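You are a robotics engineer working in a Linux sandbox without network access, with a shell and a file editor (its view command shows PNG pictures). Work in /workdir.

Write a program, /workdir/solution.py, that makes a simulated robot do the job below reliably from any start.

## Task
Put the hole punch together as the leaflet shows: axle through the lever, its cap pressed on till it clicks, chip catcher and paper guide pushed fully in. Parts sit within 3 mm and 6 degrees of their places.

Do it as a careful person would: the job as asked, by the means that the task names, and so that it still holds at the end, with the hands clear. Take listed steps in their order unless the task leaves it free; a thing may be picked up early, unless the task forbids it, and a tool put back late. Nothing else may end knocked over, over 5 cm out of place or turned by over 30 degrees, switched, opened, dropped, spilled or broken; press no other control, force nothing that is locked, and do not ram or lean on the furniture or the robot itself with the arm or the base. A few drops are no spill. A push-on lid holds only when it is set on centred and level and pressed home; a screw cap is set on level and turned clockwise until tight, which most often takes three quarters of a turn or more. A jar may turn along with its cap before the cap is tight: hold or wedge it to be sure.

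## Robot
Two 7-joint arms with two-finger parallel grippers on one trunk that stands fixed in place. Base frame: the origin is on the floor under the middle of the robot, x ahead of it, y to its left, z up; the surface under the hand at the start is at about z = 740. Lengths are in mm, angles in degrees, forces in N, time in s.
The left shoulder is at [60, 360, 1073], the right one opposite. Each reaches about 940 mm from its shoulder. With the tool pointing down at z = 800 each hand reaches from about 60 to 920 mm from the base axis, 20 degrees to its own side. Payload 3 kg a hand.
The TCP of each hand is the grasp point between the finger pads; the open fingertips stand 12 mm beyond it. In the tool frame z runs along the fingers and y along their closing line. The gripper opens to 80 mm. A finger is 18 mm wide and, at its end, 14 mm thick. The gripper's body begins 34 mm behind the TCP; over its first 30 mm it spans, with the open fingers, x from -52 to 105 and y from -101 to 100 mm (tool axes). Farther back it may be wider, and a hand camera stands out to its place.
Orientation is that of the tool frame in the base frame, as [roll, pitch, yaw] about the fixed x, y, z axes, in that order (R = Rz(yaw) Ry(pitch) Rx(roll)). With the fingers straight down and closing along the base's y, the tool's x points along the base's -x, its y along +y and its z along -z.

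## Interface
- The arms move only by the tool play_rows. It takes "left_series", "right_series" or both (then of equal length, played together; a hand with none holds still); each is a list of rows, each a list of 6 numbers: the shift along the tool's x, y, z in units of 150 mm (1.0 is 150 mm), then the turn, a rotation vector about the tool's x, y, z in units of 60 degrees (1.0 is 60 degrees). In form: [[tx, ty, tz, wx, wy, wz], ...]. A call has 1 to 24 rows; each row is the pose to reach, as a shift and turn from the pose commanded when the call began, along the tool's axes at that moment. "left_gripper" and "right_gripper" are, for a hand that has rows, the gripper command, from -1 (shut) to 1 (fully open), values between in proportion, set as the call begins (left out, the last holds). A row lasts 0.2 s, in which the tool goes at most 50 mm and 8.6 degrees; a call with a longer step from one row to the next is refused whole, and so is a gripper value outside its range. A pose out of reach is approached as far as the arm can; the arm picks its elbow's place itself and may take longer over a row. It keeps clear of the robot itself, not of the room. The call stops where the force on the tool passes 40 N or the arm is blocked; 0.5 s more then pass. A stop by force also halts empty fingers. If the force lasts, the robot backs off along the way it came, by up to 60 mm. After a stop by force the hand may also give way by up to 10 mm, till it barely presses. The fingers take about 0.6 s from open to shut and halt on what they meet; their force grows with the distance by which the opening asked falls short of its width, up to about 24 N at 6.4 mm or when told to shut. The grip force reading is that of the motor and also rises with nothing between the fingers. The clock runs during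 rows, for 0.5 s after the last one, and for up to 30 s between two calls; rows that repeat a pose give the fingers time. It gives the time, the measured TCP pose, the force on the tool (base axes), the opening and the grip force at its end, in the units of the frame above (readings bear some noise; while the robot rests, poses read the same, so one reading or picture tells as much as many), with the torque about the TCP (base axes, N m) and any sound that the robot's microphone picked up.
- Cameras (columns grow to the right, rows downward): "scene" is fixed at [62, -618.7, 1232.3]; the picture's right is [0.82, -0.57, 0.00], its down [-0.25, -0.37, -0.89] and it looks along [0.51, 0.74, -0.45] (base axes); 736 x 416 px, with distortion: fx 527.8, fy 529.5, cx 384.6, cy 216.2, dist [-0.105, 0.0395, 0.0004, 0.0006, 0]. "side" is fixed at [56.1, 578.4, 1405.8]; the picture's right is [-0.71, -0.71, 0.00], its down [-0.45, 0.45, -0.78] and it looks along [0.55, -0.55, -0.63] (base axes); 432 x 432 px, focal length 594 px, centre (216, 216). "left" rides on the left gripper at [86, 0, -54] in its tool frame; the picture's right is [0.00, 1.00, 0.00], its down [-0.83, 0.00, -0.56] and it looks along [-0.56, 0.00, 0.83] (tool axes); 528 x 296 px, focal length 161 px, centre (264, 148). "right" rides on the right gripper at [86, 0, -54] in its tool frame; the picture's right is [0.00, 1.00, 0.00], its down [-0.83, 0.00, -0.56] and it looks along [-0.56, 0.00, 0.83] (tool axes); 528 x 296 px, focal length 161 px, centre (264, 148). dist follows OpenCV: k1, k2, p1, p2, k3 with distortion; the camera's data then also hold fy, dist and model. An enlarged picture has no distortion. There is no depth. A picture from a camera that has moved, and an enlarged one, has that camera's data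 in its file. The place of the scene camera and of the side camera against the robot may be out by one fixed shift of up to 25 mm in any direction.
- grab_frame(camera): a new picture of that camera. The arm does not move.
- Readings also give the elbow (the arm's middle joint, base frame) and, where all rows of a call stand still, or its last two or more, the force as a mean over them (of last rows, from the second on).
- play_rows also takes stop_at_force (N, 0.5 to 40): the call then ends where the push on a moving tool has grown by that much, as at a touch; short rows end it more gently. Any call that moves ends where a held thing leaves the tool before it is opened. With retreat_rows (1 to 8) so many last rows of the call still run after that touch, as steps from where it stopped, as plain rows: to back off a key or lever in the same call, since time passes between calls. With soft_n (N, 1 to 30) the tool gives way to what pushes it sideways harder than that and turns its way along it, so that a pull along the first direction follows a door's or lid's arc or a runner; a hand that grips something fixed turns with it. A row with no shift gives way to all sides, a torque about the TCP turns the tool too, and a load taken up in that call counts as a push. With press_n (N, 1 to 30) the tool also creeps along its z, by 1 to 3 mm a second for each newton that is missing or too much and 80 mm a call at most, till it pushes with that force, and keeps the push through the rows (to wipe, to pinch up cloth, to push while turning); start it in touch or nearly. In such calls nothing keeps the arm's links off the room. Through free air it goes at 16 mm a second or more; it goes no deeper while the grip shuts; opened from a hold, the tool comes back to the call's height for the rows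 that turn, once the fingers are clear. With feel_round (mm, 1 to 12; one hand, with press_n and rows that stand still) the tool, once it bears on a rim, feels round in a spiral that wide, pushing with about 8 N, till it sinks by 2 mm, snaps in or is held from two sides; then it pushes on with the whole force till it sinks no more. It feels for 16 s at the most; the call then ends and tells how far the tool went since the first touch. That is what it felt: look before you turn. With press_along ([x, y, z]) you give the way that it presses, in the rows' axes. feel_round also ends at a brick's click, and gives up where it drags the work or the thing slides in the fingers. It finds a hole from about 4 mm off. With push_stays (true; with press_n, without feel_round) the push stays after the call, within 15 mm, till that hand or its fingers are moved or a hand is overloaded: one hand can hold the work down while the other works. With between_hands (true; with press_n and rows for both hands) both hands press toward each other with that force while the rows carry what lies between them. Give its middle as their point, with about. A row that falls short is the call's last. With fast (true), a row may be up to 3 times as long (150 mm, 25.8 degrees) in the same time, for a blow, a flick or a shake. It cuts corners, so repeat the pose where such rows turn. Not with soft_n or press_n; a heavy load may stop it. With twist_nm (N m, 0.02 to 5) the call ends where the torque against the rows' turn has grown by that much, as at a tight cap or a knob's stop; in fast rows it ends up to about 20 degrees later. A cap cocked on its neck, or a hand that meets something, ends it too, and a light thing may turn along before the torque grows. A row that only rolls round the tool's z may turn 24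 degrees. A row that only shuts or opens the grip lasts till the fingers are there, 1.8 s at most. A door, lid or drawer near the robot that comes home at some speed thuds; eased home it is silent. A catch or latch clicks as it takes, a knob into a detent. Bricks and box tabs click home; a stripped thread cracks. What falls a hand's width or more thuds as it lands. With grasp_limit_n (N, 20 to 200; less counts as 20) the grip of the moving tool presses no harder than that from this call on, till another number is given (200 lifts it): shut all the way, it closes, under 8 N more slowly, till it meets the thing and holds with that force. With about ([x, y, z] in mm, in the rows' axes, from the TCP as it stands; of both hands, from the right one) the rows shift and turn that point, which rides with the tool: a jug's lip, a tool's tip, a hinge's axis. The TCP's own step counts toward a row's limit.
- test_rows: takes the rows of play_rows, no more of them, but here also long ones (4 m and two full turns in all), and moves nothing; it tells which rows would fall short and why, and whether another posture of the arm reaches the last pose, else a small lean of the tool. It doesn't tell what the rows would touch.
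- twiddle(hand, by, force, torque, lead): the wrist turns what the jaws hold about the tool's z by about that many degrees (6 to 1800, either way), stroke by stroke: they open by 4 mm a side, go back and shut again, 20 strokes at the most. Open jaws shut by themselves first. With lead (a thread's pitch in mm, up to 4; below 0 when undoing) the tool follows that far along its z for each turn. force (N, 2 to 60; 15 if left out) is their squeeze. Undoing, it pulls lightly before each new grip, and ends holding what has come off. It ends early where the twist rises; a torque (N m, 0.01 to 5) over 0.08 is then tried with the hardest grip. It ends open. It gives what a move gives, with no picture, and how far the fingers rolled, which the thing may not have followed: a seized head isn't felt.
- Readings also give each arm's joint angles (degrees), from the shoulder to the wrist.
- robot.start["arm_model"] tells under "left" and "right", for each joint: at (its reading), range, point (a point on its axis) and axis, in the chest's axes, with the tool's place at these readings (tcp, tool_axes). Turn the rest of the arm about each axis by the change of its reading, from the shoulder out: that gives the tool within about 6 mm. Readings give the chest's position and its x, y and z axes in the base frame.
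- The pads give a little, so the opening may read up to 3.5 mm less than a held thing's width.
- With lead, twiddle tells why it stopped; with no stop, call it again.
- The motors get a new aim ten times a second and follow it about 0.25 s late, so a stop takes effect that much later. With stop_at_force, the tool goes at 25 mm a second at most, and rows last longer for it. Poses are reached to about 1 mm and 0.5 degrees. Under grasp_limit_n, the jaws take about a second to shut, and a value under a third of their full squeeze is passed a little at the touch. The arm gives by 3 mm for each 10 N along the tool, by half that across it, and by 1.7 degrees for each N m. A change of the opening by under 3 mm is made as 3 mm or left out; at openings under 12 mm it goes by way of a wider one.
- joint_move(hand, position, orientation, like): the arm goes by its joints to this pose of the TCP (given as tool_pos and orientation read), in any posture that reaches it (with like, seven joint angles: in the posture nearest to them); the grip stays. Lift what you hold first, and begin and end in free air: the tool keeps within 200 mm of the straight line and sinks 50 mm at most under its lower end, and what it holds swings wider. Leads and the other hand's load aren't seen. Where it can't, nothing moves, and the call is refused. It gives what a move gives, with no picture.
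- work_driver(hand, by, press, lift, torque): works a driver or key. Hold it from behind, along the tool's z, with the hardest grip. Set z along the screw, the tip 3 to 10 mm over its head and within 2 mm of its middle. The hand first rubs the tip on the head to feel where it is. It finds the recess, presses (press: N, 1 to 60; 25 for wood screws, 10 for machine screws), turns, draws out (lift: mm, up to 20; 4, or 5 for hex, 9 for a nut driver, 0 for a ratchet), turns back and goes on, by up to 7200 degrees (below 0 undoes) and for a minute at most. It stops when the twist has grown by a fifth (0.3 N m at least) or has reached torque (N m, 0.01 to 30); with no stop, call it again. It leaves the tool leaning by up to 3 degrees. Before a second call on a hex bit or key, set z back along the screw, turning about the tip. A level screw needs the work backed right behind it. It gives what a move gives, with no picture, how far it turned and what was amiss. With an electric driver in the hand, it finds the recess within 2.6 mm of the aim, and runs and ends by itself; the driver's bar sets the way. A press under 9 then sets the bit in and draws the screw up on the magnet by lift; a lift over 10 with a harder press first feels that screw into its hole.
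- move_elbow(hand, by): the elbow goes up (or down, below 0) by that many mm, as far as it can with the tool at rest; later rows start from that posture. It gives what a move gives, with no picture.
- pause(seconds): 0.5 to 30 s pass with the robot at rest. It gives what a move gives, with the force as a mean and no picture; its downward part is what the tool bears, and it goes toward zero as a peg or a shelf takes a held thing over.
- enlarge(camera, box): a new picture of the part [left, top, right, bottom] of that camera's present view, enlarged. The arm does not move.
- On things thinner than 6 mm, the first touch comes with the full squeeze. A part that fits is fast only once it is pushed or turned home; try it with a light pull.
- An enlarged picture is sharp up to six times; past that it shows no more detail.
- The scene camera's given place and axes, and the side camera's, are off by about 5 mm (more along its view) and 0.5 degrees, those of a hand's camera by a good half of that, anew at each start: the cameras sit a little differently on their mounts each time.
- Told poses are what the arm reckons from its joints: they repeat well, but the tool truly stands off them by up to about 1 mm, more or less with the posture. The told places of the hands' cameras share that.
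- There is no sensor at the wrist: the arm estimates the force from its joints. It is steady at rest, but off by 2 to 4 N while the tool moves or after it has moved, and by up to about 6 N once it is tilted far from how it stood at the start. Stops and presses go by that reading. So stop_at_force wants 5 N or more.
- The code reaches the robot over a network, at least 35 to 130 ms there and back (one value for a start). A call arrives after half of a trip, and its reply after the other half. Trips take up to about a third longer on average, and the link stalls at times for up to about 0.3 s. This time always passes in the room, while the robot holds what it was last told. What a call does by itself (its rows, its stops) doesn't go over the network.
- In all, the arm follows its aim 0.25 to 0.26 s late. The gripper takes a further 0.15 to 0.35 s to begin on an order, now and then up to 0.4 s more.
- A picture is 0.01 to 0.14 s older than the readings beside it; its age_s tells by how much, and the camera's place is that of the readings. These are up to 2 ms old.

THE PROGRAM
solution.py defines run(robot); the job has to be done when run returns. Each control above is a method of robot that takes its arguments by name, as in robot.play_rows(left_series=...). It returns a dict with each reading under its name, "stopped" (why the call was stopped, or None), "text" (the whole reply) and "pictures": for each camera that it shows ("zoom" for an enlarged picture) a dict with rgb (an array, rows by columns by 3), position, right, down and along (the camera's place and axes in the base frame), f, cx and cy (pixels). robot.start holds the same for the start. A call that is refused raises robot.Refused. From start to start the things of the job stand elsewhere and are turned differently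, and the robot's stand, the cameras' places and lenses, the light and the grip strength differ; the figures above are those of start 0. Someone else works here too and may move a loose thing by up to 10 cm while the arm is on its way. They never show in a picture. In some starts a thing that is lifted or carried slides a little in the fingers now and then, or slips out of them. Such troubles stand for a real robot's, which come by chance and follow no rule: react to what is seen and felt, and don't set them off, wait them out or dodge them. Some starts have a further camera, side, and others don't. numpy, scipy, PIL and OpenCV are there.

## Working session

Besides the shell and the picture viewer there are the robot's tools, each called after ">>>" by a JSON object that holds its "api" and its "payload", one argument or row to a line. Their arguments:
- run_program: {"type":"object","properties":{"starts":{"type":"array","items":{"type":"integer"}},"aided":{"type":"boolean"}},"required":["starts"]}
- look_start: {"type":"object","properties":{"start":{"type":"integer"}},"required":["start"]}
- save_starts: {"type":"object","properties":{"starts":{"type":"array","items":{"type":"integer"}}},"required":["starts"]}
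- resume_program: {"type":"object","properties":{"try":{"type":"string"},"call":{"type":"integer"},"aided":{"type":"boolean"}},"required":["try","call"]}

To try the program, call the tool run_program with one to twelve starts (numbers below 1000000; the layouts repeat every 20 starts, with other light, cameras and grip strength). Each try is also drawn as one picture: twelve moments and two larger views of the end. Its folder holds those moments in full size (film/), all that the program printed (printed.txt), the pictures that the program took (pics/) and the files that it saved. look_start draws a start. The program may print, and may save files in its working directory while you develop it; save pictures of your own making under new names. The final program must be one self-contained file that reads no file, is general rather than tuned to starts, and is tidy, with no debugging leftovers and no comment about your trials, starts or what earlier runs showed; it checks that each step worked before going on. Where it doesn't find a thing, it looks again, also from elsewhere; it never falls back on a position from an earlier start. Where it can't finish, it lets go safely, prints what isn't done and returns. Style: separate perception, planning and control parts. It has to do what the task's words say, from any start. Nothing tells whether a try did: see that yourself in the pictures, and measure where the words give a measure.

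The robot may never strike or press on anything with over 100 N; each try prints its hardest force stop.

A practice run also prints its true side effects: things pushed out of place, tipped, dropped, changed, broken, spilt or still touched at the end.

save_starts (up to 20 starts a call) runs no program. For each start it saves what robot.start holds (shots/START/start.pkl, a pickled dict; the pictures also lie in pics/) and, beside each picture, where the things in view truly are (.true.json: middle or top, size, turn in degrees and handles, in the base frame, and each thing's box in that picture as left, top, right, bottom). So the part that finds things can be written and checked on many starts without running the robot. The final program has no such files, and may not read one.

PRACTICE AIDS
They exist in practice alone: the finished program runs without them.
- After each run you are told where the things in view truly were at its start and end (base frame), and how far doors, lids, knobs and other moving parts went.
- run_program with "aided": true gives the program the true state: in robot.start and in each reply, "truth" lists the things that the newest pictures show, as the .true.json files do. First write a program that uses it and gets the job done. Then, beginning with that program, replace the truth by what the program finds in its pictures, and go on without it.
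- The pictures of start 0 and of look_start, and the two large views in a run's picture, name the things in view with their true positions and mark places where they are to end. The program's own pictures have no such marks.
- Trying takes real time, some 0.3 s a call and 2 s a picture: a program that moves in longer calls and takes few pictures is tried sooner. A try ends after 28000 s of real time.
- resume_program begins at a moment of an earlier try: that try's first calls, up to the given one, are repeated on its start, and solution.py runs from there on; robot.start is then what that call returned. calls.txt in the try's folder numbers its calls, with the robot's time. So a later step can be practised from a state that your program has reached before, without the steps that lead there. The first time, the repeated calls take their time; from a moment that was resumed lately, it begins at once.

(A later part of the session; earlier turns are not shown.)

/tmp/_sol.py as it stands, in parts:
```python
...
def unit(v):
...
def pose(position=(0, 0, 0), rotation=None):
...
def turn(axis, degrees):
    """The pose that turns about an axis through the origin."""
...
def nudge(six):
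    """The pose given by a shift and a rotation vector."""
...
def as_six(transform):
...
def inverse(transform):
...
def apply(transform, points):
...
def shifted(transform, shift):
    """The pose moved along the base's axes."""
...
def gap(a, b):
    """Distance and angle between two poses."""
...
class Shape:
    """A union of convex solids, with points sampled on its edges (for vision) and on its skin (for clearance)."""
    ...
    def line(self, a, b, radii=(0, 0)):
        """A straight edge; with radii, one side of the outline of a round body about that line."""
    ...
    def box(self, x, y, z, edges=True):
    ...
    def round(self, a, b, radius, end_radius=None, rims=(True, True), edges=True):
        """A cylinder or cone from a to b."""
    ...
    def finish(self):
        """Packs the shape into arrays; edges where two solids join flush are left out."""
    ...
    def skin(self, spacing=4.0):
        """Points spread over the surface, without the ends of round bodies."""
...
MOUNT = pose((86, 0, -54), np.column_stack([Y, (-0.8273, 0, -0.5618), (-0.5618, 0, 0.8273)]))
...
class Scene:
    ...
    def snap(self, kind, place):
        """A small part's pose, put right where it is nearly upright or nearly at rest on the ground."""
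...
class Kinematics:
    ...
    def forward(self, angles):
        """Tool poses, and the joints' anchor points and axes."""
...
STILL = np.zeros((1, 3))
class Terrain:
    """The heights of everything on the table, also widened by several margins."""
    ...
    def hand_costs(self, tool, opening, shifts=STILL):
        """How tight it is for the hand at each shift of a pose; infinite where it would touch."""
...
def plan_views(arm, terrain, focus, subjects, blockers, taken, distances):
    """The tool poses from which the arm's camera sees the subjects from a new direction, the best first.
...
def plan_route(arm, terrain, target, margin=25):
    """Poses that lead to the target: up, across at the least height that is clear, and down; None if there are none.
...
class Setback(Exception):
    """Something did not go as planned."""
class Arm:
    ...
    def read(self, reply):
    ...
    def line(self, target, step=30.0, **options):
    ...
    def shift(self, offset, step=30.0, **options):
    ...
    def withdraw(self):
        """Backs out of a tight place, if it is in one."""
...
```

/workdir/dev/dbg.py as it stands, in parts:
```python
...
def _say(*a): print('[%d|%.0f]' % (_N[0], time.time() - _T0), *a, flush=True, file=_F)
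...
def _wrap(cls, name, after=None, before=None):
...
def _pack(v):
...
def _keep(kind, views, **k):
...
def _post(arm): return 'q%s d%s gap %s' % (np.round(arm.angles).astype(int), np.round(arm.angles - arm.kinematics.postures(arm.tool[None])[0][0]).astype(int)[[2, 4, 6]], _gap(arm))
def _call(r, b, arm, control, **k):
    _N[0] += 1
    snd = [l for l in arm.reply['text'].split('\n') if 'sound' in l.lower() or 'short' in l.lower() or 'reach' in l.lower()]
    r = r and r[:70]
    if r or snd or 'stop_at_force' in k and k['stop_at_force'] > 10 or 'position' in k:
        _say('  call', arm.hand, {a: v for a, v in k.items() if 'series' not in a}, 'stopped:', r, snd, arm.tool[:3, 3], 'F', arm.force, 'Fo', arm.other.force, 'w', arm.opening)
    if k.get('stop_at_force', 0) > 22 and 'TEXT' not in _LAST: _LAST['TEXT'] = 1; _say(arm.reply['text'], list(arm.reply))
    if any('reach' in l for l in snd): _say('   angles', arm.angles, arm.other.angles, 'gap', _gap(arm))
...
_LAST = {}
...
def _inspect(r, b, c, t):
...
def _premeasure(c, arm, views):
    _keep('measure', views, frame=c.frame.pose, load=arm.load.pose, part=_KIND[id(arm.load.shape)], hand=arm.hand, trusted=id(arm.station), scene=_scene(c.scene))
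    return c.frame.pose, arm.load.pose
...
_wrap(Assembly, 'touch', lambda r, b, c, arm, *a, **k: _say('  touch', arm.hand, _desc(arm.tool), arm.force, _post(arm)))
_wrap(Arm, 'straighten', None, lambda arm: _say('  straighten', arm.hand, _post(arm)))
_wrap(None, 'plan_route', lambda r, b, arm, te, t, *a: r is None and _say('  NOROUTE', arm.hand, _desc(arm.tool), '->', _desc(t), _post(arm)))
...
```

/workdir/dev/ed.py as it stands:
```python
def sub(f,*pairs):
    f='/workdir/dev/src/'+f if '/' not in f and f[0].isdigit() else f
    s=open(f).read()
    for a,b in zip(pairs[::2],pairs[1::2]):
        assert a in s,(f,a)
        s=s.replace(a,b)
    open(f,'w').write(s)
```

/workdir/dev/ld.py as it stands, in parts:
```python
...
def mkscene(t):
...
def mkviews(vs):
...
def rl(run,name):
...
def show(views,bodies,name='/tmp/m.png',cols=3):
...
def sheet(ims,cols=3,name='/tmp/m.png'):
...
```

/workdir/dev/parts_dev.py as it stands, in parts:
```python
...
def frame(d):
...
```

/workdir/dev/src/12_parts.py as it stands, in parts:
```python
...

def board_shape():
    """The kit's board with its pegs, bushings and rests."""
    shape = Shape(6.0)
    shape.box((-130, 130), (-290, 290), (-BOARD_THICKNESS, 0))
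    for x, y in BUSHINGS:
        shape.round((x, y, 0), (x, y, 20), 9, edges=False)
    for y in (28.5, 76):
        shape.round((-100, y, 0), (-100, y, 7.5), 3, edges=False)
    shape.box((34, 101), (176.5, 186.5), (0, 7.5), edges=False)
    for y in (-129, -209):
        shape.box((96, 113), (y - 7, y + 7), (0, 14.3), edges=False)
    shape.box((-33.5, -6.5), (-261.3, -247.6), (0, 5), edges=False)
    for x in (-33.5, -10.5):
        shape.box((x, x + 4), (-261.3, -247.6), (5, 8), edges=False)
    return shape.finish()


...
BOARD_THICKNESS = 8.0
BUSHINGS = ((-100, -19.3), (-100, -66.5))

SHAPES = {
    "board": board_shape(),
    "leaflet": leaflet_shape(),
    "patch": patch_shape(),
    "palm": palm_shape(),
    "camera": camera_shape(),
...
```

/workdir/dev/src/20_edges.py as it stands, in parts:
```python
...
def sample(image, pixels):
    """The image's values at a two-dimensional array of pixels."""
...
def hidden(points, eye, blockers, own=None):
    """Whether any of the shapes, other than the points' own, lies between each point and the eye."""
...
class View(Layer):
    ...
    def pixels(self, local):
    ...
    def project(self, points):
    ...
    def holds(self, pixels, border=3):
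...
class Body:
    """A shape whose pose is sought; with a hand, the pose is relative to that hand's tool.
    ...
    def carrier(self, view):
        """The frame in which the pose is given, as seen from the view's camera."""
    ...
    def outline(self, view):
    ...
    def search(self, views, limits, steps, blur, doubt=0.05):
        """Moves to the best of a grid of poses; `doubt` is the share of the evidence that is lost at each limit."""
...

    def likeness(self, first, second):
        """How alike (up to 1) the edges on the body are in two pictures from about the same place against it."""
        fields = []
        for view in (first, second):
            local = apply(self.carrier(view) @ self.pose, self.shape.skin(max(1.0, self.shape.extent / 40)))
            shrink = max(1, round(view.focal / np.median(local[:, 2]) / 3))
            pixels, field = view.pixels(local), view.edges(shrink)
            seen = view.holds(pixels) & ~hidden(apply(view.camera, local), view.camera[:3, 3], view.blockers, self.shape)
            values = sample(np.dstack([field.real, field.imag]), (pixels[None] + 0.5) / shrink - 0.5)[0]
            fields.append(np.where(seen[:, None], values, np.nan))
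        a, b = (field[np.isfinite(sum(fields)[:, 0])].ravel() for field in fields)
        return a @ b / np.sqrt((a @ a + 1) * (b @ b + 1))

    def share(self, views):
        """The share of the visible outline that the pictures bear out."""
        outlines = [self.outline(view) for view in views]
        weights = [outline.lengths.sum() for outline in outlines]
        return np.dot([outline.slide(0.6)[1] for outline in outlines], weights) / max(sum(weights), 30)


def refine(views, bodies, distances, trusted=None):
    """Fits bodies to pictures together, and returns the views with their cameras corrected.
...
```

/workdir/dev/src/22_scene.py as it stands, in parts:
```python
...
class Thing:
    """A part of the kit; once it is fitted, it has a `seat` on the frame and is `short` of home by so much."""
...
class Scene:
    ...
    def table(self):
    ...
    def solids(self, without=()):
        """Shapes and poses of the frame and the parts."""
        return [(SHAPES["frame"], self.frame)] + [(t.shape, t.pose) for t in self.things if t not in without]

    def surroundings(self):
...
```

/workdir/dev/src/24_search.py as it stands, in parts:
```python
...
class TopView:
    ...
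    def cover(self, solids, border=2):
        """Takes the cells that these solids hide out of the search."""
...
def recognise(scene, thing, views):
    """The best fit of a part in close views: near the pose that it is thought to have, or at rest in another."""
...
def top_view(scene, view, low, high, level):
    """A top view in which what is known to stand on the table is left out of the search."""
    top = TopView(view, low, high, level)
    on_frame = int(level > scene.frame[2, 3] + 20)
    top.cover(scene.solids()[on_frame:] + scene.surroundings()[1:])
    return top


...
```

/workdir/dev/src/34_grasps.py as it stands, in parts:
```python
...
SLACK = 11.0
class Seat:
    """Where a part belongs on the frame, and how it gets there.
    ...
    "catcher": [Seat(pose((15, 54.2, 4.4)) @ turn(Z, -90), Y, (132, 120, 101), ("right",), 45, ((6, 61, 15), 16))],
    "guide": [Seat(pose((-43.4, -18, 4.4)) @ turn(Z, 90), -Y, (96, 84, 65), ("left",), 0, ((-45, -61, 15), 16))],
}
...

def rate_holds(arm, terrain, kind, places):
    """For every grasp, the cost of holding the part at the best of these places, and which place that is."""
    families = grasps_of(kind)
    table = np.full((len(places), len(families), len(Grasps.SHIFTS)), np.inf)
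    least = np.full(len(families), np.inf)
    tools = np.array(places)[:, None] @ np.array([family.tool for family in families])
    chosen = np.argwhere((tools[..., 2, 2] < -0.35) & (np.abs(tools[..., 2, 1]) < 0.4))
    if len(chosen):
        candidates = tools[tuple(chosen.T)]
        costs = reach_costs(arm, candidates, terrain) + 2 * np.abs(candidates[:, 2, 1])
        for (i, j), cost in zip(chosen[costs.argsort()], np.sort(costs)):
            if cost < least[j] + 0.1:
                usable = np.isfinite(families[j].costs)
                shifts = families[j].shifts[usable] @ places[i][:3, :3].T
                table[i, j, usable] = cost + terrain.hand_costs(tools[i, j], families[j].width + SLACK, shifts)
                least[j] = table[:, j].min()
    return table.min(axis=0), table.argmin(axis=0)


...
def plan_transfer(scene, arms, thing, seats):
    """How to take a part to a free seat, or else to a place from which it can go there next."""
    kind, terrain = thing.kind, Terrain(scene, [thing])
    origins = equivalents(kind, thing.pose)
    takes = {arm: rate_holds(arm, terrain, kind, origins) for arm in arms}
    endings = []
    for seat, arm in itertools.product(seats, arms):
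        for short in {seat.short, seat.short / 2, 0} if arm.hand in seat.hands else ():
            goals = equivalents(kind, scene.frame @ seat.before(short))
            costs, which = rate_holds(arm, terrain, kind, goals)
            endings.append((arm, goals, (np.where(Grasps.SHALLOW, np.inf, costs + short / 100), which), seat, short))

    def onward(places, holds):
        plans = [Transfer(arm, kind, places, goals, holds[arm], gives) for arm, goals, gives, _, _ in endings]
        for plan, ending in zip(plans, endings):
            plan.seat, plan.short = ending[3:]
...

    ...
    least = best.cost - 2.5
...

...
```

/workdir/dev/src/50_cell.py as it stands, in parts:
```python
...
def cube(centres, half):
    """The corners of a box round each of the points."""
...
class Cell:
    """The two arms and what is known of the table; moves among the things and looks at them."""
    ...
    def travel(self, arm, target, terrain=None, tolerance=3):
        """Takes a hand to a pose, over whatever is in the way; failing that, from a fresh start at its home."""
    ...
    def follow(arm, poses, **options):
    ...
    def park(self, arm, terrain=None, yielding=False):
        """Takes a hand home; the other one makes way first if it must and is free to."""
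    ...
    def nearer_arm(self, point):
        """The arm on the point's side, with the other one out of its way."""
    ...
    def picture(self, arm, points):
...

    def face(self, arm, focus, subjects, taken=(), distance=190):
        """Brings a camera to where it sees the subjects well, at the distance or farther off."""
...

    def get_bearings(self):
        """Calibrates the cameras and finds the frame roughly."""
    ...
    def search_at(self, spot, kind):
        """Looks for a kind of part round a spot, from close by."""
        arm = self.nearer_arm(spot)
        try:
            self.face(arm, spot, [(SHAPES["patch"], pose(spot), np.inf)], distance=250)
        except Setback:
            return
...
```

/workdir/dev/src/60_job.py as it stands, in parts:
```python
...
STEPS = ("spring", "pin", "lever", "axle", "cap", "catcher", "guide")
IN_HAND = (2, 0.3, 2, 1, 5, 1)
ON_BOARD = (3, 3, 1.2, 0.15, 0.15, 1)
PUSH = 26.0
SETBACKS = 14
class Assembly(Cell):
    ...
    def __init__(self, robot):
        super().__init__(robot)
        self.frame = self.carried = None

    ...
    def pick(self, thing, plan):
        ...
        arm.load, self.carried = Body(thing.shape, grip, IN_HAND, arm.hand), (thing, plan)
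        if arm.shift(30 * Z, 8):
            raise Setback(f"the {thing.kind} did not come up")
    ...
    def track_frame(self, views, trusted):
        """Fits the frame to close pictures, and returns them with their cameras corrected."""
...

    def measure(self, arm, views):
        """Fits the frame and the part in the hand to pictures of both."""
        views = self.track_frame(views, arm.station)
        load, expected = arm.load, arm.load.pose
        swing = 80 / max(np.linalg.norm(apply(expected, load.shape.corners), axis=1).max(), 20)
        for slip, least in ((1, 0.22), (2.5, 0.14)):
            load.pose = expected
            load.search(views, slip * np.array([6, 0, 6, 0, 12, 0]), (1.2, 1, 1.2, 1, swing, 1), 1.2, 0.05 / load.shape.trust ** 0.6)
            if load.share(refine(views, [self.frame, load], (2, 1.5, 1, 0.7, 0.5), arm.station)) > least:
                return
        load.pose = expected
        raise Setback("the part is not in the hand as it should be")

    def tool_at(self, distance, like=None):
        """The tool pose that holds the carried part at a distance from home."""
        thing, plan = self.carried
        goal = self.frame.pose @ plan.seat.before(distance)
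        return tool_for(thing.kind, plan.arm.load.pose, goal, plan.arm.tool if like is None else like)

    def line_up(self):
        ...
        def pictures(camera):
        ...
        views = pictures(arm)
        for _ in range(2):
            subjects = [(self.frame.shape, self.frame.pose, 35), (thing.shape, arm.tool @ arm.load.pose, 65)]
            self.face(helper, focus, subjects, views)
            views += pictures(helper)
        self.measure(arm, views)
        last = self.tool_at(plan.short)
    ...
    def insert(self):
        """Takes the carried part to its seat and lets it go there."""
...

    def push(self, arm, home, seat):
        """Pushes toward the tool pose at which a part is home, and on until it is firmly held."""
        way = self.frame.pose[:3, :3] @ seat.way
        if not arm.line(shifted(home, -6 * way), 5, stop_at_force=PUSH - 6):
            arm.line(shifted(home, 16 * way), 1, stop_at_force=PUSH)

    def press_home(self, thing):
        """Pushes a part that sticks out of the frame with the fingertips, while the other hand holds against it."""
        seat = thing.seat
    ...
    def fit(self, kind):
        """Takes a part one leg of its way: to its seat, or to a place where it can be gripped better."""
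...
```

```bash
cd /workdir/dev; cat > /tmp/e4.py <<'EOF'
import sys; sys.path.insert(0,'/workdir/dev')
from ed import sub
s=open('/workdir/dev/src/20_edges.py').read()
s=s[:s.index('    def likeness(')]+'''    def has_slid(self, before, after):
        """Whether the edges on the body differ between two pictures from the camera of the hand that holds it."""
        points = apply(self.pose, self.shape.skin(max(1.0, self.shape.extent / 40)))
        for view in (before, after):
            local = apply(self.carrier(view), points)
            blocked = hidden(apply(view.camera, local), view.camera[:3, 3], view.blockers, self.shape)
            points = points[view.holds(view.pixels(local)) & ~blocked]
        if len(points) < 20:
            return True

        def edges(view, slide):
            local = apply(self.carrier(view) @ nudge(slide), points)
            shrink = max(1, round(view.focal / np.median(local[:, 2]) / 3))
            field = view.edges(shrink)
            return unit(sample(np.dstack([field.real, field.imag]), (view.pixels(local)[None] + 0.5) / shrink - 0.5).ravel())

        slides = [(x, 0, z, 0, swing, 0) for x, z, swing in itertools.product((0, -1.5, 1.5), (0, -1.5, 1.5), (0, -2, 2))]
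        likeness = np.array([edges(after, slide) for slide in slides]) @ edges(before, slides[0])
        return likeness[0] < max(0.55, likeness.max() - 0.04)

'''+s[s.index('    def share(self'):]
open('/workdir/dev/src/20_edges.py','w').write(s)
sub('12_parts.py','''def board_shape():
    """The kit's board with its pegs, bushings and rests."""
    shape = Shape(6.0)
    shape.box((-130, 130), (-290, 290), (-BOARD_THICKNESS, 0))
    for x, y in BUSHINGS:
        shape.round((x, y, 0), (x, y, 20), 9, edges=False)
''','''def bushings_shape(shape):
    for y in (-19.3, -66.5):
        shape.round((-100, y, 0), (-100, y, 20), 9, edges=False)
    return shape


def board_shape():
    """The kit's board with its pegs, bushings and rests."""
    shape = bushings_shape(Shape(6.0))
    shape.box((-130, 130), (-290, 290), (-BOARD_THICKNESS, 0))
''','''BUSHINGS = ((-100, -19.3), (-100, -66.5))
''','','''    "leaflet": leaflet''','''    "bushings": bushings_shape(Shape()).finish(),
    "leaflet": leaflet''')
sub('22_scene.py','''        """Shapes and poses of the frame and the parts."""
        return [(SHAPES["frame"], self.frame)] + [(t.shape, t.pose) for t in self.things if t not in without]''',
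'''        """Shapes and poses of what stands on the board."""
        parts = [(thing.shape, thing.pose) for thing in self.things if thing not in without]
        return [(SHAPES["frame"], self.frame)] + parts + [(SHAPES["bushings"], self.board)]''')
sub('24_search.py','top.cover(scene.solids()[on_frame:] + scene.surroundings()[1:])','top.cover(scene.solids()[on_frame:-1] + scene.surroundings()[1:])')
sub('34_grasps.py','''def rate_holds(arm, terrain, kind, places):
    """For every grasp, the cost of holding the part at the best of these places, and which place that is."""''',
'''def rate_holds(arm, terrain, kind, places, approach=STILL):
    """For every grasp, the cost of holding the part at the best of these places, and which place that is.

    The hand also has to fit at the places moved by each shift of the approach.
    """''',
'''                table[i, j, usable] = cost + terrain.hand_costs(tools[i, j], families[j].width + SLACK, shifts)
''','''                table[i, j, usable] = cost + np.max([terrain.hand_costs(
                    shifted(tools[i, j], back), families[j].width + SLACK, shifts) for back in approach], axis=0)
''','''            costs, which = rate_holds(arm, terrain, kind, goals)
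''','''            approach = np.outer(np.arange(0, seat.stages[0] - short + 15, 16), -scene.frame[:3, :3] @ seat.way)
            costs, which = rate_holds(arm, terrain, kind, goals, approach if seat.brace else STILL)
''','''Seat(pose((-43.4, -18, 4.4)) @ turn(Z, 90), -Y, (96, 84, 65),''','''Seat(pose((-43.4, -60, 4.4)) @ turn(Z, 90), -Y, (138, 126, 107),''')
s=open('/workdir/dev/src/50_cell.py').read()
s=s[:s.index('    def face(')]+'''    def viewpoints(self, arm, terrain, focus, subjects, distance, eyes=()):
        """Tool poses from which a camera sees the subjects well, at the distance or farther off; the best first."""
        other = arm.other
        _, joints, _ = other.kinematics.forward(other.angles[None])
        forearm = Shape()
        forearm.round(joints[0, 3], joints[0, 4], 65, edges=False)
        blockers = self.scene.solids() + other.solids() + [(SHAPES["camera"], other.tool), (forearm.finish(), np.eye(4))]
        tools = plan_views(arm, terrain, focus, subjects, blockers, eyes, distance + np.array([0, 55, 120]))
        if not len(tools):
            raise Setback("there is no place to look from")
        return tools

    def face(self, arm, terrain, tools):
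        """Takes a hand near enough to the first of the viewpoints that it can get to."""
        arm.withdraw()
        for tool in tools[:6]:
            poses = plan_route(arm, terrain, tool)
            if poses:
                self.follow(arm, poses)
                distance, angle = gap(arm.tool, tool)
                if distance < 40 and angle < 20:
                    return
                self.park(arm, terrain)
        self.travel(arm, tools[0], terrain, 40)

    def tour(self, arm, focus, subjects, distance, eyes=()):
        """Stops at two viewpoints on different sides of the subjects, the better one last."""
        terrain = Terrain(self.scene)
        best = self.viewpoints(arm, terrain, focus, subjects, distance, eyes)
        second = self.viewpoints(arm, terrain, focus, subjects, distance, [*eyes, apply(best[0], MOUNT[:3, 3])])
        for tools in (second, best):
            self.face(arm, terrain, tools)
            yield

    def two_views(self, arm, focus, subjects, zone, distance):
        return [self.picture(arm, zone) for _ in self.tour(arm, focus, subjects, distance)][::-1]

'''+s[s.index('    def get_bearings'):]
open('/workdir/dev/src/50_cell.py','w').write(s)
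sub('50_cell.py','''        arm = self.nearer_arm(spot)
        try:
            self.face(arm, spot, [(SHAPES["patch"], pose(spot), np.inf)], distance=250)
''','''        arm, terrain = self.nearer_arm(spot), Terrain(self.scene)
        try:
            self.face(arm, terrain, self.viewpoints(arm, terrain, spot, [(SHAPES["patch"], pose(spot), np.inf)], 250))
''')
s=open('/workdir/dev/src/60_job.py').read()
s=s[:s.index('    def measure(')]+'''    def measure(self, arm, views):
        """Fits the frame and the part in the hand to pictures of both, of which the first is that hand's own."""
        views = self.track_frame(views, arm.station)
        load, expected, fits = arm.load, arm.load.pose, []
        swing = 80 / max(np.linalg.norm(apply(expected, load.shape.corners), axis=1).max(), 20)
        for slip in (1, 2.5) if load.has_slid(self.last_sight, views[0]) else (0.4,):
            load.pose, load.spreads = expected, IN_HAND * min(slip, 1)
            limits, doubt = slip * np.array([6, 0, 6, 0, 12, 0]), 0.05 / load.shape.trust ** 0.6
            load.search(views, limits, (1.2, 1, 1.2, 1, swing, 1), 1.2, doubt)
            share = load.share(refine(views, [self.frame, load], (2, 1.5, 1, 0.7, 0.5), arm.station))
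            fits.append((share / slip ** 0.25, load.pose, self.frame.pose))
        share, load.pose, self.frame.pose = max(fits, key=lambda fit: fit[0])
        self.last_sight = views[0]
        if share < 0.14:
            load.pose = expected
            raise Setback("the part is not in the hand as it should be")

'''+s[s.index('    def tool_at('):]
s=s[:s.index('    def push(')]+'''    def push(self, arm, home, seat):
        """Pushes toward the tool pose at which a part is home, and on until it is firmly held."""
        way = self.frame.pose[:3, :3] @ seat.way
        arm.line(shifted(home, -6 * way), 8, stop_at_force=PUSH - 10)
        beyond = shifted(home, 26 * way)
        arm.line(beyond, max(1.5, gap(arm.tool, beyond)[0] / 22), stop_at_force=PUSH)

'''+s[s.index('    def press_home('):]
open('/workdir/dev/src/60_job.py','w').write(s)
sub('60_job.py','IN_HAND = (2, 0.3, 2, 1, 5, 1)','IN_HAND = np.array([2, 0.5, 2, 1.5, 5, 1.5])','PUSH = 26.0','PUSH = 27.0',
'self.frame = self.carried = None','self.frame = self.carried = self.last_sight = None',
'''        if arm.shift(30 * Z, 8):''','''        self.last_sight = self.picture(arm, cube(apply(arm.tool @ grip, thing.shape.corners), 15))
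        if arm.shift(30 * Z, 8):''',
'''        for _ in range(2):
            subjects = [(self.frame.shape, self.frame.pose, 35), (thing.shape, arm.tool @ arm.load.pose, 65)]
            self.face(helper, focus, subjects, views)
            views += pictures(helper)
''','''        subjects = [(self.frame.shape, self.frame.pose, 35), (thing.shape, arm.tool @ arm.load.pose, 65)]
        for _ in self.tour(helper, focus, subjects, 190, [views[0].camera[:3, 3]]):
            views += pictures(helper)
''')
sub('/workdir/dev/dbg.py','''_wrap(Arm, 'straighten',''','''_wrap(Body, 'has_slid', lambda r, b, *a: _say('  slid', r))
Cell.follow = staticmethod((lambda f: lambda arm, poses, **k: (f(arm, poses, **k), max(gap(arm.tool, poses[-1])) > 2.5 and _say('  MISS', arm.hand, as_six(inverse(poses[-1]) @ arm.tool), arm.force, _post(arm)))[0])(Cell.follow))
_wrap(Arm, 'straighten',''',
"_keep('measure', views, ","_keep('measure', views, last=_pack(c.last_sight), ",
"if k.get('stop_at_force', 0) > 22 and 'TEXT' not in _LAST: _LAST['TEXT'] = 1; _say(arm.reply['text'], list(arm.reply))",
"""odd = [l for l in arm.reply['text'].split('\\n') if not l.startswith(('left_', 'right_', 't:', 'chest', 'left joints', 'right joints')) and l not in snd]
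    if odd and not r: _say('   text', odd, [a for a in arm.reply if not a.startswith(('left_', 'right_', 'chest'))])""",
"or 'position' in k:",":")
EOF
python3 /tmp/e4.py; cat > t23.py <<'EOF'
from t20 import *
import sys
ims=[]
for f in sorted(glob.glob(f'../runs/01[45]*/v*_inspect.pkl')):
    d=pickle.load(open(f,'rb'))
    if d['part']!='spring': continue
    vs=mkviews(d['views']);sc=mkscene(d['scene'])
    for v in vs: v.blockers.append((SHAPES['bushings'],sc.board))
    t=recognise(sc,Thing('spring',d['before']),vs)
    b=Body(t.shape,t.pose,None)
    st=[]
    for v in vs:
        o=b.outline(v); fld=v.edges(max(1,round(o.scale/1.8))); k=max(1,round(o.scale/1.8))
        sp=np.clip((o.pixels+.5)/k,0,np.array(fld.shape[::-1])-1).astype(int); sup=(fld[sp[:,1],sp[:,0]]*(o.normals@(1,-1j))**2).real
        st.append((sup[~o.sharp].mean() if (~o.sharp).sum()>10 else np.nan))
    if t.share>0.2: print(f[8:-12],t.middle,'best %.2f mean %.2f ev %.0f'%(t.share,b.share(vs),t.evidence),np.array([b.share([v]) for v in vs]),'stripes',np.array(st),'ax %.2f'%t.pose[2,0])
EOF
export OMP_NUM_THREADS=1 OPENBLAS_NUM_THREADS=1; python3 t23.py
```

```text
014_start1/v044 [582.21  85.54 759.68] best 0.40 mean 0.43 ev 43 [0.45 0.41] stripes [0.25 0.19] ax 1.00
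014_start1/v083 [538.26  72.7  758.86] best 0.51 mean 0.44 ev 44 [0.51 0.36] stripes [0.38 0.21] ax 1.00
014_start1/v195 [ 569.88 -469.43  744.48] best 0.28 mean 0.13 ev -15 [0.28 0.  ] stripes [ 0.11 -0.02] ax -0.00
014_start1/v326 [690.16  -2.74 804.42] best 0.26 mean 0.17 ev -8 [0.23 0.1 ] stripes [0.14 0.05] ax 1.00
014_start1/v349 [ 569.46 -467.89  744.44] best 0.27 mean 0.13 ev -16 [0.27 0.  ] stripes [ 0.11 -0.04] ax 0.00
014_start1/v385 [253.33  -7.21 747.63] best 0.21 mean 0.09 ev -23 [0.21 0.  ] stripes [ 0.15 -0.05] ax 0.00
014_start1/v538 [260.39  -1.08 748.01] best 0.20 mean 0.11 ev -25 [0.  0.2] stripes [-0.1   0.16] ax 0.00
014_start11/v045 [508.83 -23.05 757.93] best 0.58 mean 0.48 ev 26 [0.58 0.18] stripes [0.3  0.06] ax 1.00
014_start11/v073 [500.21  24.01 758.  ] best 0.49 mean 0.42 ev 39 [0.49 0.33] stripes [0.31 0.17] ax 1.00
014_start11/v122 [535.49  -7.62 758.4 ] best 0.48 mean 0.41 ev 39 [0.49 0.33] stripes [0.28 0.17] ax 1.00
014_start11/v166 [422.76  -2.99 749.82] best 0.39 mean 0.40 ev 41 [0.41 0.38] stripes [0.24 0.24] ax 1.00
014_start17/v044 [527.45  92.58 756.83] best 0.53 mean 0.44 ev 45 [0.52 0.34] stripes [0.32 0.2 ] ax 1.00
014_start17/v086 [500.5   62.68 758.3 ] best 0.52 mean 0.44 ev 44 [0.51 0.35] stripes [0.33 0.22] ax 1.00
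014_start2/v044 [590.33 132.91 756.81] best 0.50 mean 0.42 ev 39 [0.5  0.33] stripes [0.26 0.15] ax 1.00
014_start2/v087 [669.48 129.89 757.96] best 0.48 mean 0.41 ev 38 [0.48 0.33] stripes [0.26 0.19] ax 1.00
015_start11/v188 [500.56  24.18 758.61] best 0.48 mean 0.41 ev 39 [0.48 0.34] stripes [0.33 0.19] ax 1.00
015_start11/v232 [508.55 -23.06 757.99] best 0.57 mean 0.48 ev 14 [0.57 0.2 ] stripes [0.31 0.05] ax 1.00
015_start11/v310 [591.11  93.47 755.87] best 0.22 mean 0.21 ev 2 [0.2  0.22] stripes [-0.08  0.15] ax -0.00
015_start11/v368 [645.12  24.35 797.23] best 0.23 mean 0.22 ev 4 [0.22 0.23] stripes [0.17 0.16] ax 1.00
015_start11/v410 [ 528.44 -518.45  743.95] best 0.23 mean 0.11 ev -20 [0.23 0.  ] stripes [ 0.1  -0.05] ax -0.00
015_start11/v438 [585.32  92.45 756.16] best 0.37 mean 0.25 ev 3 [0.36 0.12] stripes [0.28 0.05] ax -0.00
015_start11/v596 [583.26  93.62 753.92] best 0.27 mean 0.26 ev 6 [0.29 0.24] stripes [0.16 0.15] ax -0.00
015_start11/v687 [590.64  93.53 755.58] best 0.21 mean 0.14 ev -8 [0.   0.22] stripes [-0.08  0.12] ax 0.00
015_start11/v738 [617.7    6.89 777.39] best 0.30 mean 0.25 ev -10 [0.2 0.3] stripes [0.15 0.17] ax 0.00
015_start11/v751 [642.78  23.84 799.27] best 0.23 mean 0.19 ev -3 [0.23 0.15] stripes [0.02 0.1 ] ax 0.00
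015_start11/v792 [ 528.61 -516.35  743.88] best 0.21 mean 0.10 ev -23 [0.22 0.  ] stripes [ 0.09 -0.04] ax 0.00
015_start11/v820 [584.27  83.87 754.36] best 0.36 mean 0.18 ev -1 [0.37 0.06] stripes [0.18 0.03] ax -0.00
015_start17/v044 [527.17  92.93 757.93] best 0.53 mean 0.45 ev 44 [0.53 0.35] stripes [0.32 0.19] ax 1.00
015_start17/v106 [500.8   62.71 757.92] best 0.52 mean 0.44 ev 44 [0.52 0.34] stripes [0.35 0.22] ax 1.00
015_start17/v157 [501.05  62.41 758.61] best 0.48 mean 0.42 ev 42 [0.48 0.36] stripes [0.26 0.2 ] ax 1.00
015_start17/v208 [410.85  96.36 749.9 ] best 0.42 mean 0.38 ev 42 [0.38 0.38] stripes [0.31 0.22] ax 1.00
015_start17/v371 [426.51 282.56 746.03] best 0.50 mean 0.48 ev 30 [0.45 0.51] stripes [0.29 0.31] ax 1.00
015_start2/v044 [590.57 132.79 755.35] best 0.50 mean 0.41 ev 36 [0.5  0.31] stripes [0.28 0.18] ax 1.00
015_start2/v107 [669.58 129.85 757.92] best 0.46 mean 0.41 ev 37 [0.47 0.33] stripes [0.25 0.2 ] ax 1.00
015_start2/v173 [739.25  97.5  749.58] best 0.22 mean 0.11 ev -22 [0.22 0.  ] stripes [ 0.22 -0.12] ax 1.00
015_start2/v286 [201.37 -38.17 745.33] best 0.21 mean 0.12 ev -22 [0.21 0.  ] stripes [ 0.14 -0.  ] ax -0.00
015_start2/v480 [194.66 -32.5  743.97] best 0.21 mean 0.12 ev -25 [0.21 0.  ] stripes [ 0.18 -0.01] ax -0.00
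015_start2/v511 [206.39 431.45 746.74] best 0.21 mean 0.12 ev -19 [0.21 0.05] stripes [0.02 0.  ] ax -0.00
015_start2/v590 [642.78  -3.83 801.35] best 0.27 mean 0.26 ev 15 [0.25 0.28] stripes [0.18 0.2 ] ax -0.00
```

```bash
cd /workdir/dev; cat > t24.py <<'EOF'
from t20 import *
ims=[]
for run,n in (('015_start11','v738'),('015_start2','v590'),('015_start11','v368'),('015_start17','v371')):
    d=rl(run,n);vs=mkviews(d['views']);sc=mkscene(d['scene'])
    t=recognise(sc,Thing('spring',d['before']),vs)
    print(apply(d['before'],t.shape.middle),d['before'][:3,0],t.middle,t.pose[:3,0])
    ims+=show(vs,[Body(t.shape,t.pose,None)])
sheet(ims,2)
EOF
export OMP_NUM_THREADS=1 OPENBLAS_NUM_THREADS=1; python3 t24.py; grep -A12 "SETBACK the spring is not on" ../runs/015_start11/trace.txt | cut -c1-400 | grep survey; grep "search_at\|inspect spring" ../runs/015_start11/trace.txt | cut -c1-200 | head -30
```

```text
[619.36   4.1  775.91] [0.87 0.5  0.  ] [617.7    6.89 777.39] [0.84 0.55 0.  ]
[640.95  -5.74 799.34] [0.86 0.51 0.  ] [642.78  -3.83 801.35] [ 1.    0.01 -0.  ]
[640.55  25.86 800.49] [-0. -0.  1.] [645.12  24.35 797.23] [-0. -0.  1.]
[429.46 286.04 748.91] [0. 0. 1.] [426.51 282.56 746.03] [-0. -0.  1.]
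[289|645] survey [630.82 -12.21 747.96   0.     0.     0.85] lever[680 188 760] 0.52 axle[ 705 -190  766] 0.33 pin[458 120 746] 0.54 pin[ 571 -114  754] 0.46 cap[ 579 -269  762] 0.54 spring[591  90 754] 0.42
[188|420] inspect spring True [500.58  24.17 756.71] axis [0. 0. 1.] share 0.49
[232|526] inspect spring True [508.56 -22.98 756.71] axis [0. 0. 1.] share 0.55
[310|697] inspect spring False [591.22  93.48 754.82] axis [ 1.   -0.03 -0.  ] share 0.23
[335|749] inspect spring False [787.78 363.3  748.71] axis [0. 0. 1.] share 0.01
[341|760] search_at [738.86  15.47 747.96] []
[349|777] search_at [739.68 -34.52 747.96] []
[356|789] search_at [604.13  -1.74 768.96] []
[362|799] search_at [604.46 -21.74 768.96] [(array([640.55,  25.86, 800.24]), np.float64(0.4), 18)]
[368|813] inspect spring False [644.76  24.09 797.01] axis [0. 0. 1.] share 0.22
[374|823] search_at [647.72  83.99 747.96] []
[381|836] search_at [ 650.85 -105.99  747.96] []
[387|847] search_at [490.06 -14.1  747.96] []
[392|855] search_at [ 490.16 -194.1   747.96] []
[399|868] search_at [489.96 165.9  747.96] []
[405|879] search_at [ 490.25 -374.1   747.96] [(array([ 523.02, -532.66,  746.8 ]), np.float64(0.31), 15)]
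[410|893] inspect spring False [ 528.35 -518.22  746.82] axis [ 0.02  1.   -0.  ] share 0.23
[417|906] search_at [489.86 345.9  747.96] []
[423|914] search_at [670.06 -14.   747.96] []
[428|920] search_at [ 670.16 -194.    747.96] []
[434|930] search_at [669.96 166.   747.96] [(array([573.96,  85.48, 753.91]), np.float64(0.44), 12)]
[438|940] inspect spring True [585.3   92.2  754.81] axis [ 0.26  0.97 -0.  ] share 0.38
[479|1098] inspect spring False [782.43 361.05 748.71] axis [0. 0. 1.] share 0.00
[504|1152] inspect spring False [794.73 432.16 746.81] axis [-0.26  0.97  0.  ] share 0.01
[510|1162] search_at [739.41  15.39 747.96] []
[519|1180] search_at [740.14 -34.61 747.96] []
[526|1193] search_at [604.65  -1.58 768.96] []
[532|1204] search_at [604.94 -21.58 768.96] []
[538|1214] search_at [648.4   84.07 747.96] []
[545|1226] search_at [ 651.17 -105.91  747.96] []
[551|1236] search_at [490.06 -14.1  747.96] []
```

View /tmp/m.png

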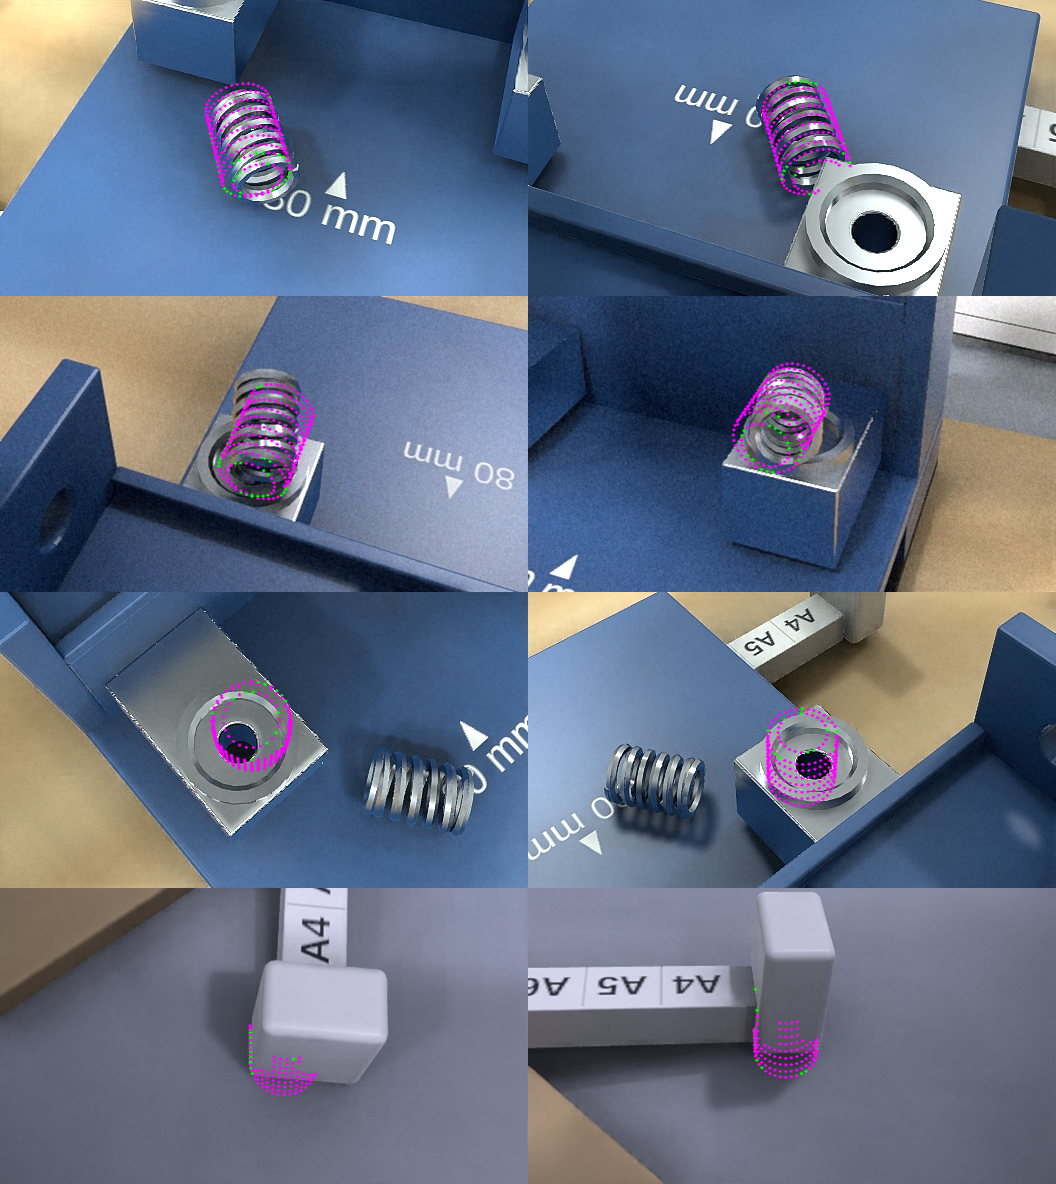

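```bash
cd /workdir/dev; cat > t25.py <<'EOF'
from t20 import *
def unwrap(v,P,R=6.3):
    eye=apply(inverse(P),v.camera[:3,3]); a0=np.arctan2(eye[2],eye[1])
    xs=np.arange(-4,24,0.25); ph=a0+np.radians(np.arange(-70,71,5))
    pts=np.stack(np.broadcast_arrays(xs[None],R*np.cos(ph)[:,None],R*np.sin(ph)[:,None]),axis=-1)
    return xs,ph,np.log(sample(v.rgb,v.project(apply(P,pts))).mean(axis=2)+10)
if __name__=='__main__':
    items=[]
    for run,n in (('015_start17','v044'),('015_start11','v188'),('015_start2','v044'),('014_start1','v083')):
        d=rl(run,n);vs=mkviews(d['views']);items+=[(vs[1],mkscene(d['scene']).snap('spring',d['after']))]
    d=rl('015_start11','v738');items+=[(v,pose((617.2,5,776))@turn(Z,37)@pose((-10,0,0))) for v in mkviews(d['views'])]
    d=rl('015_start11','v368');items+=[(v,pose((617.2,5,776))@turn(Z,37)@pose((-10,0,0))) for v in mkviews(d['views'])]
    for run,n in (('015_start17','v069'),('015_start11','v256'),('015_start2','v070'),('014_start1','v106')):
        d=rl(run,n);v=mkviews(d['views'])[0];items+=[(v,v.tools[d['hand']]@d['load'])]
    for run,n in (('014_start17','v081'),('015_start11','v226')):
        d=rl(run,n);items+=[(v,d['after']) for v in mkviews(d['views'])]
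    ims=[]
    for v,P in items:
        xs,ph,I=unwrap(v,P)
        D=I-cv2.GaussianBlur(I,(0,0),sigmaX=8,sigmaY=.01); w=(xs>2)&(xs<18)
        ps=np.arange(2.4,4.2,0.1); r=[]
        for h in (1,-1):
            r.append([abs((D[:,w]*np.exp(-1j*(2*np.pi*xs[w]/p-h*ph[:,None]))).mean())/D[:,w].std() for p in ps])
        r=np.array(r);i=np.unravel_index(r.argmax(),r.shape);print(i[0],'%.1f'%ps[i[1]],'%.2f'%r.max(),'other hand %.2f'%r[1-i[0]].max(),'rms %.2f'%D[:,w].std())
        im=cv2.resize(np.clip((I-I.mean())*90+128,0,255).astype(np.uint8),(392,200),interpolation=cv2.INTER_CUBIC);im[:,[56,336]]=255;im[:3]=0
        ims.append(im)
    sheet(ims,4)
EOF
export OMP_NUM_THREADS=1 OPENBLAS_NUM_THREADS=1; python3 t25.py
```

```text
0 3.4 0.23 other hand 0.20 rms 0.23
0 3.2 0.22 other hand 0.14 rms 0.28
1 3.7 0.20 other hand 0.18 rms 0.27
0 3.3 0.32 other hand 0.17 rms 0.22
0 3.4 0.53 other hand 0.17 rms 0.44
0 3.5 0.32 other hand 0.04 rms 0.43
0 3.3 0.44 other hand 0.35 rms 0.41
0 3.4 0.35 other hand 0.22 rms 0.41
0 4.1 0.30 other hand 0.28 rms 0.27
0 3.8 0.20 other hand 0.19 rms 0.28
0 3.8 0.27 other hand 0.19 rms 0.33
0 3.7 0.41 other hand 0.33 rms 0.35
1 2.8 0.02 other hand 0.02 rms 0.04
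0 3.3 0.28 other hand 0.08 rms 0.25
0 3.5 0.05 other hand 0.05 rms 0.07
0 3.3 0.36 other hand 0.18 rms 0.24
```

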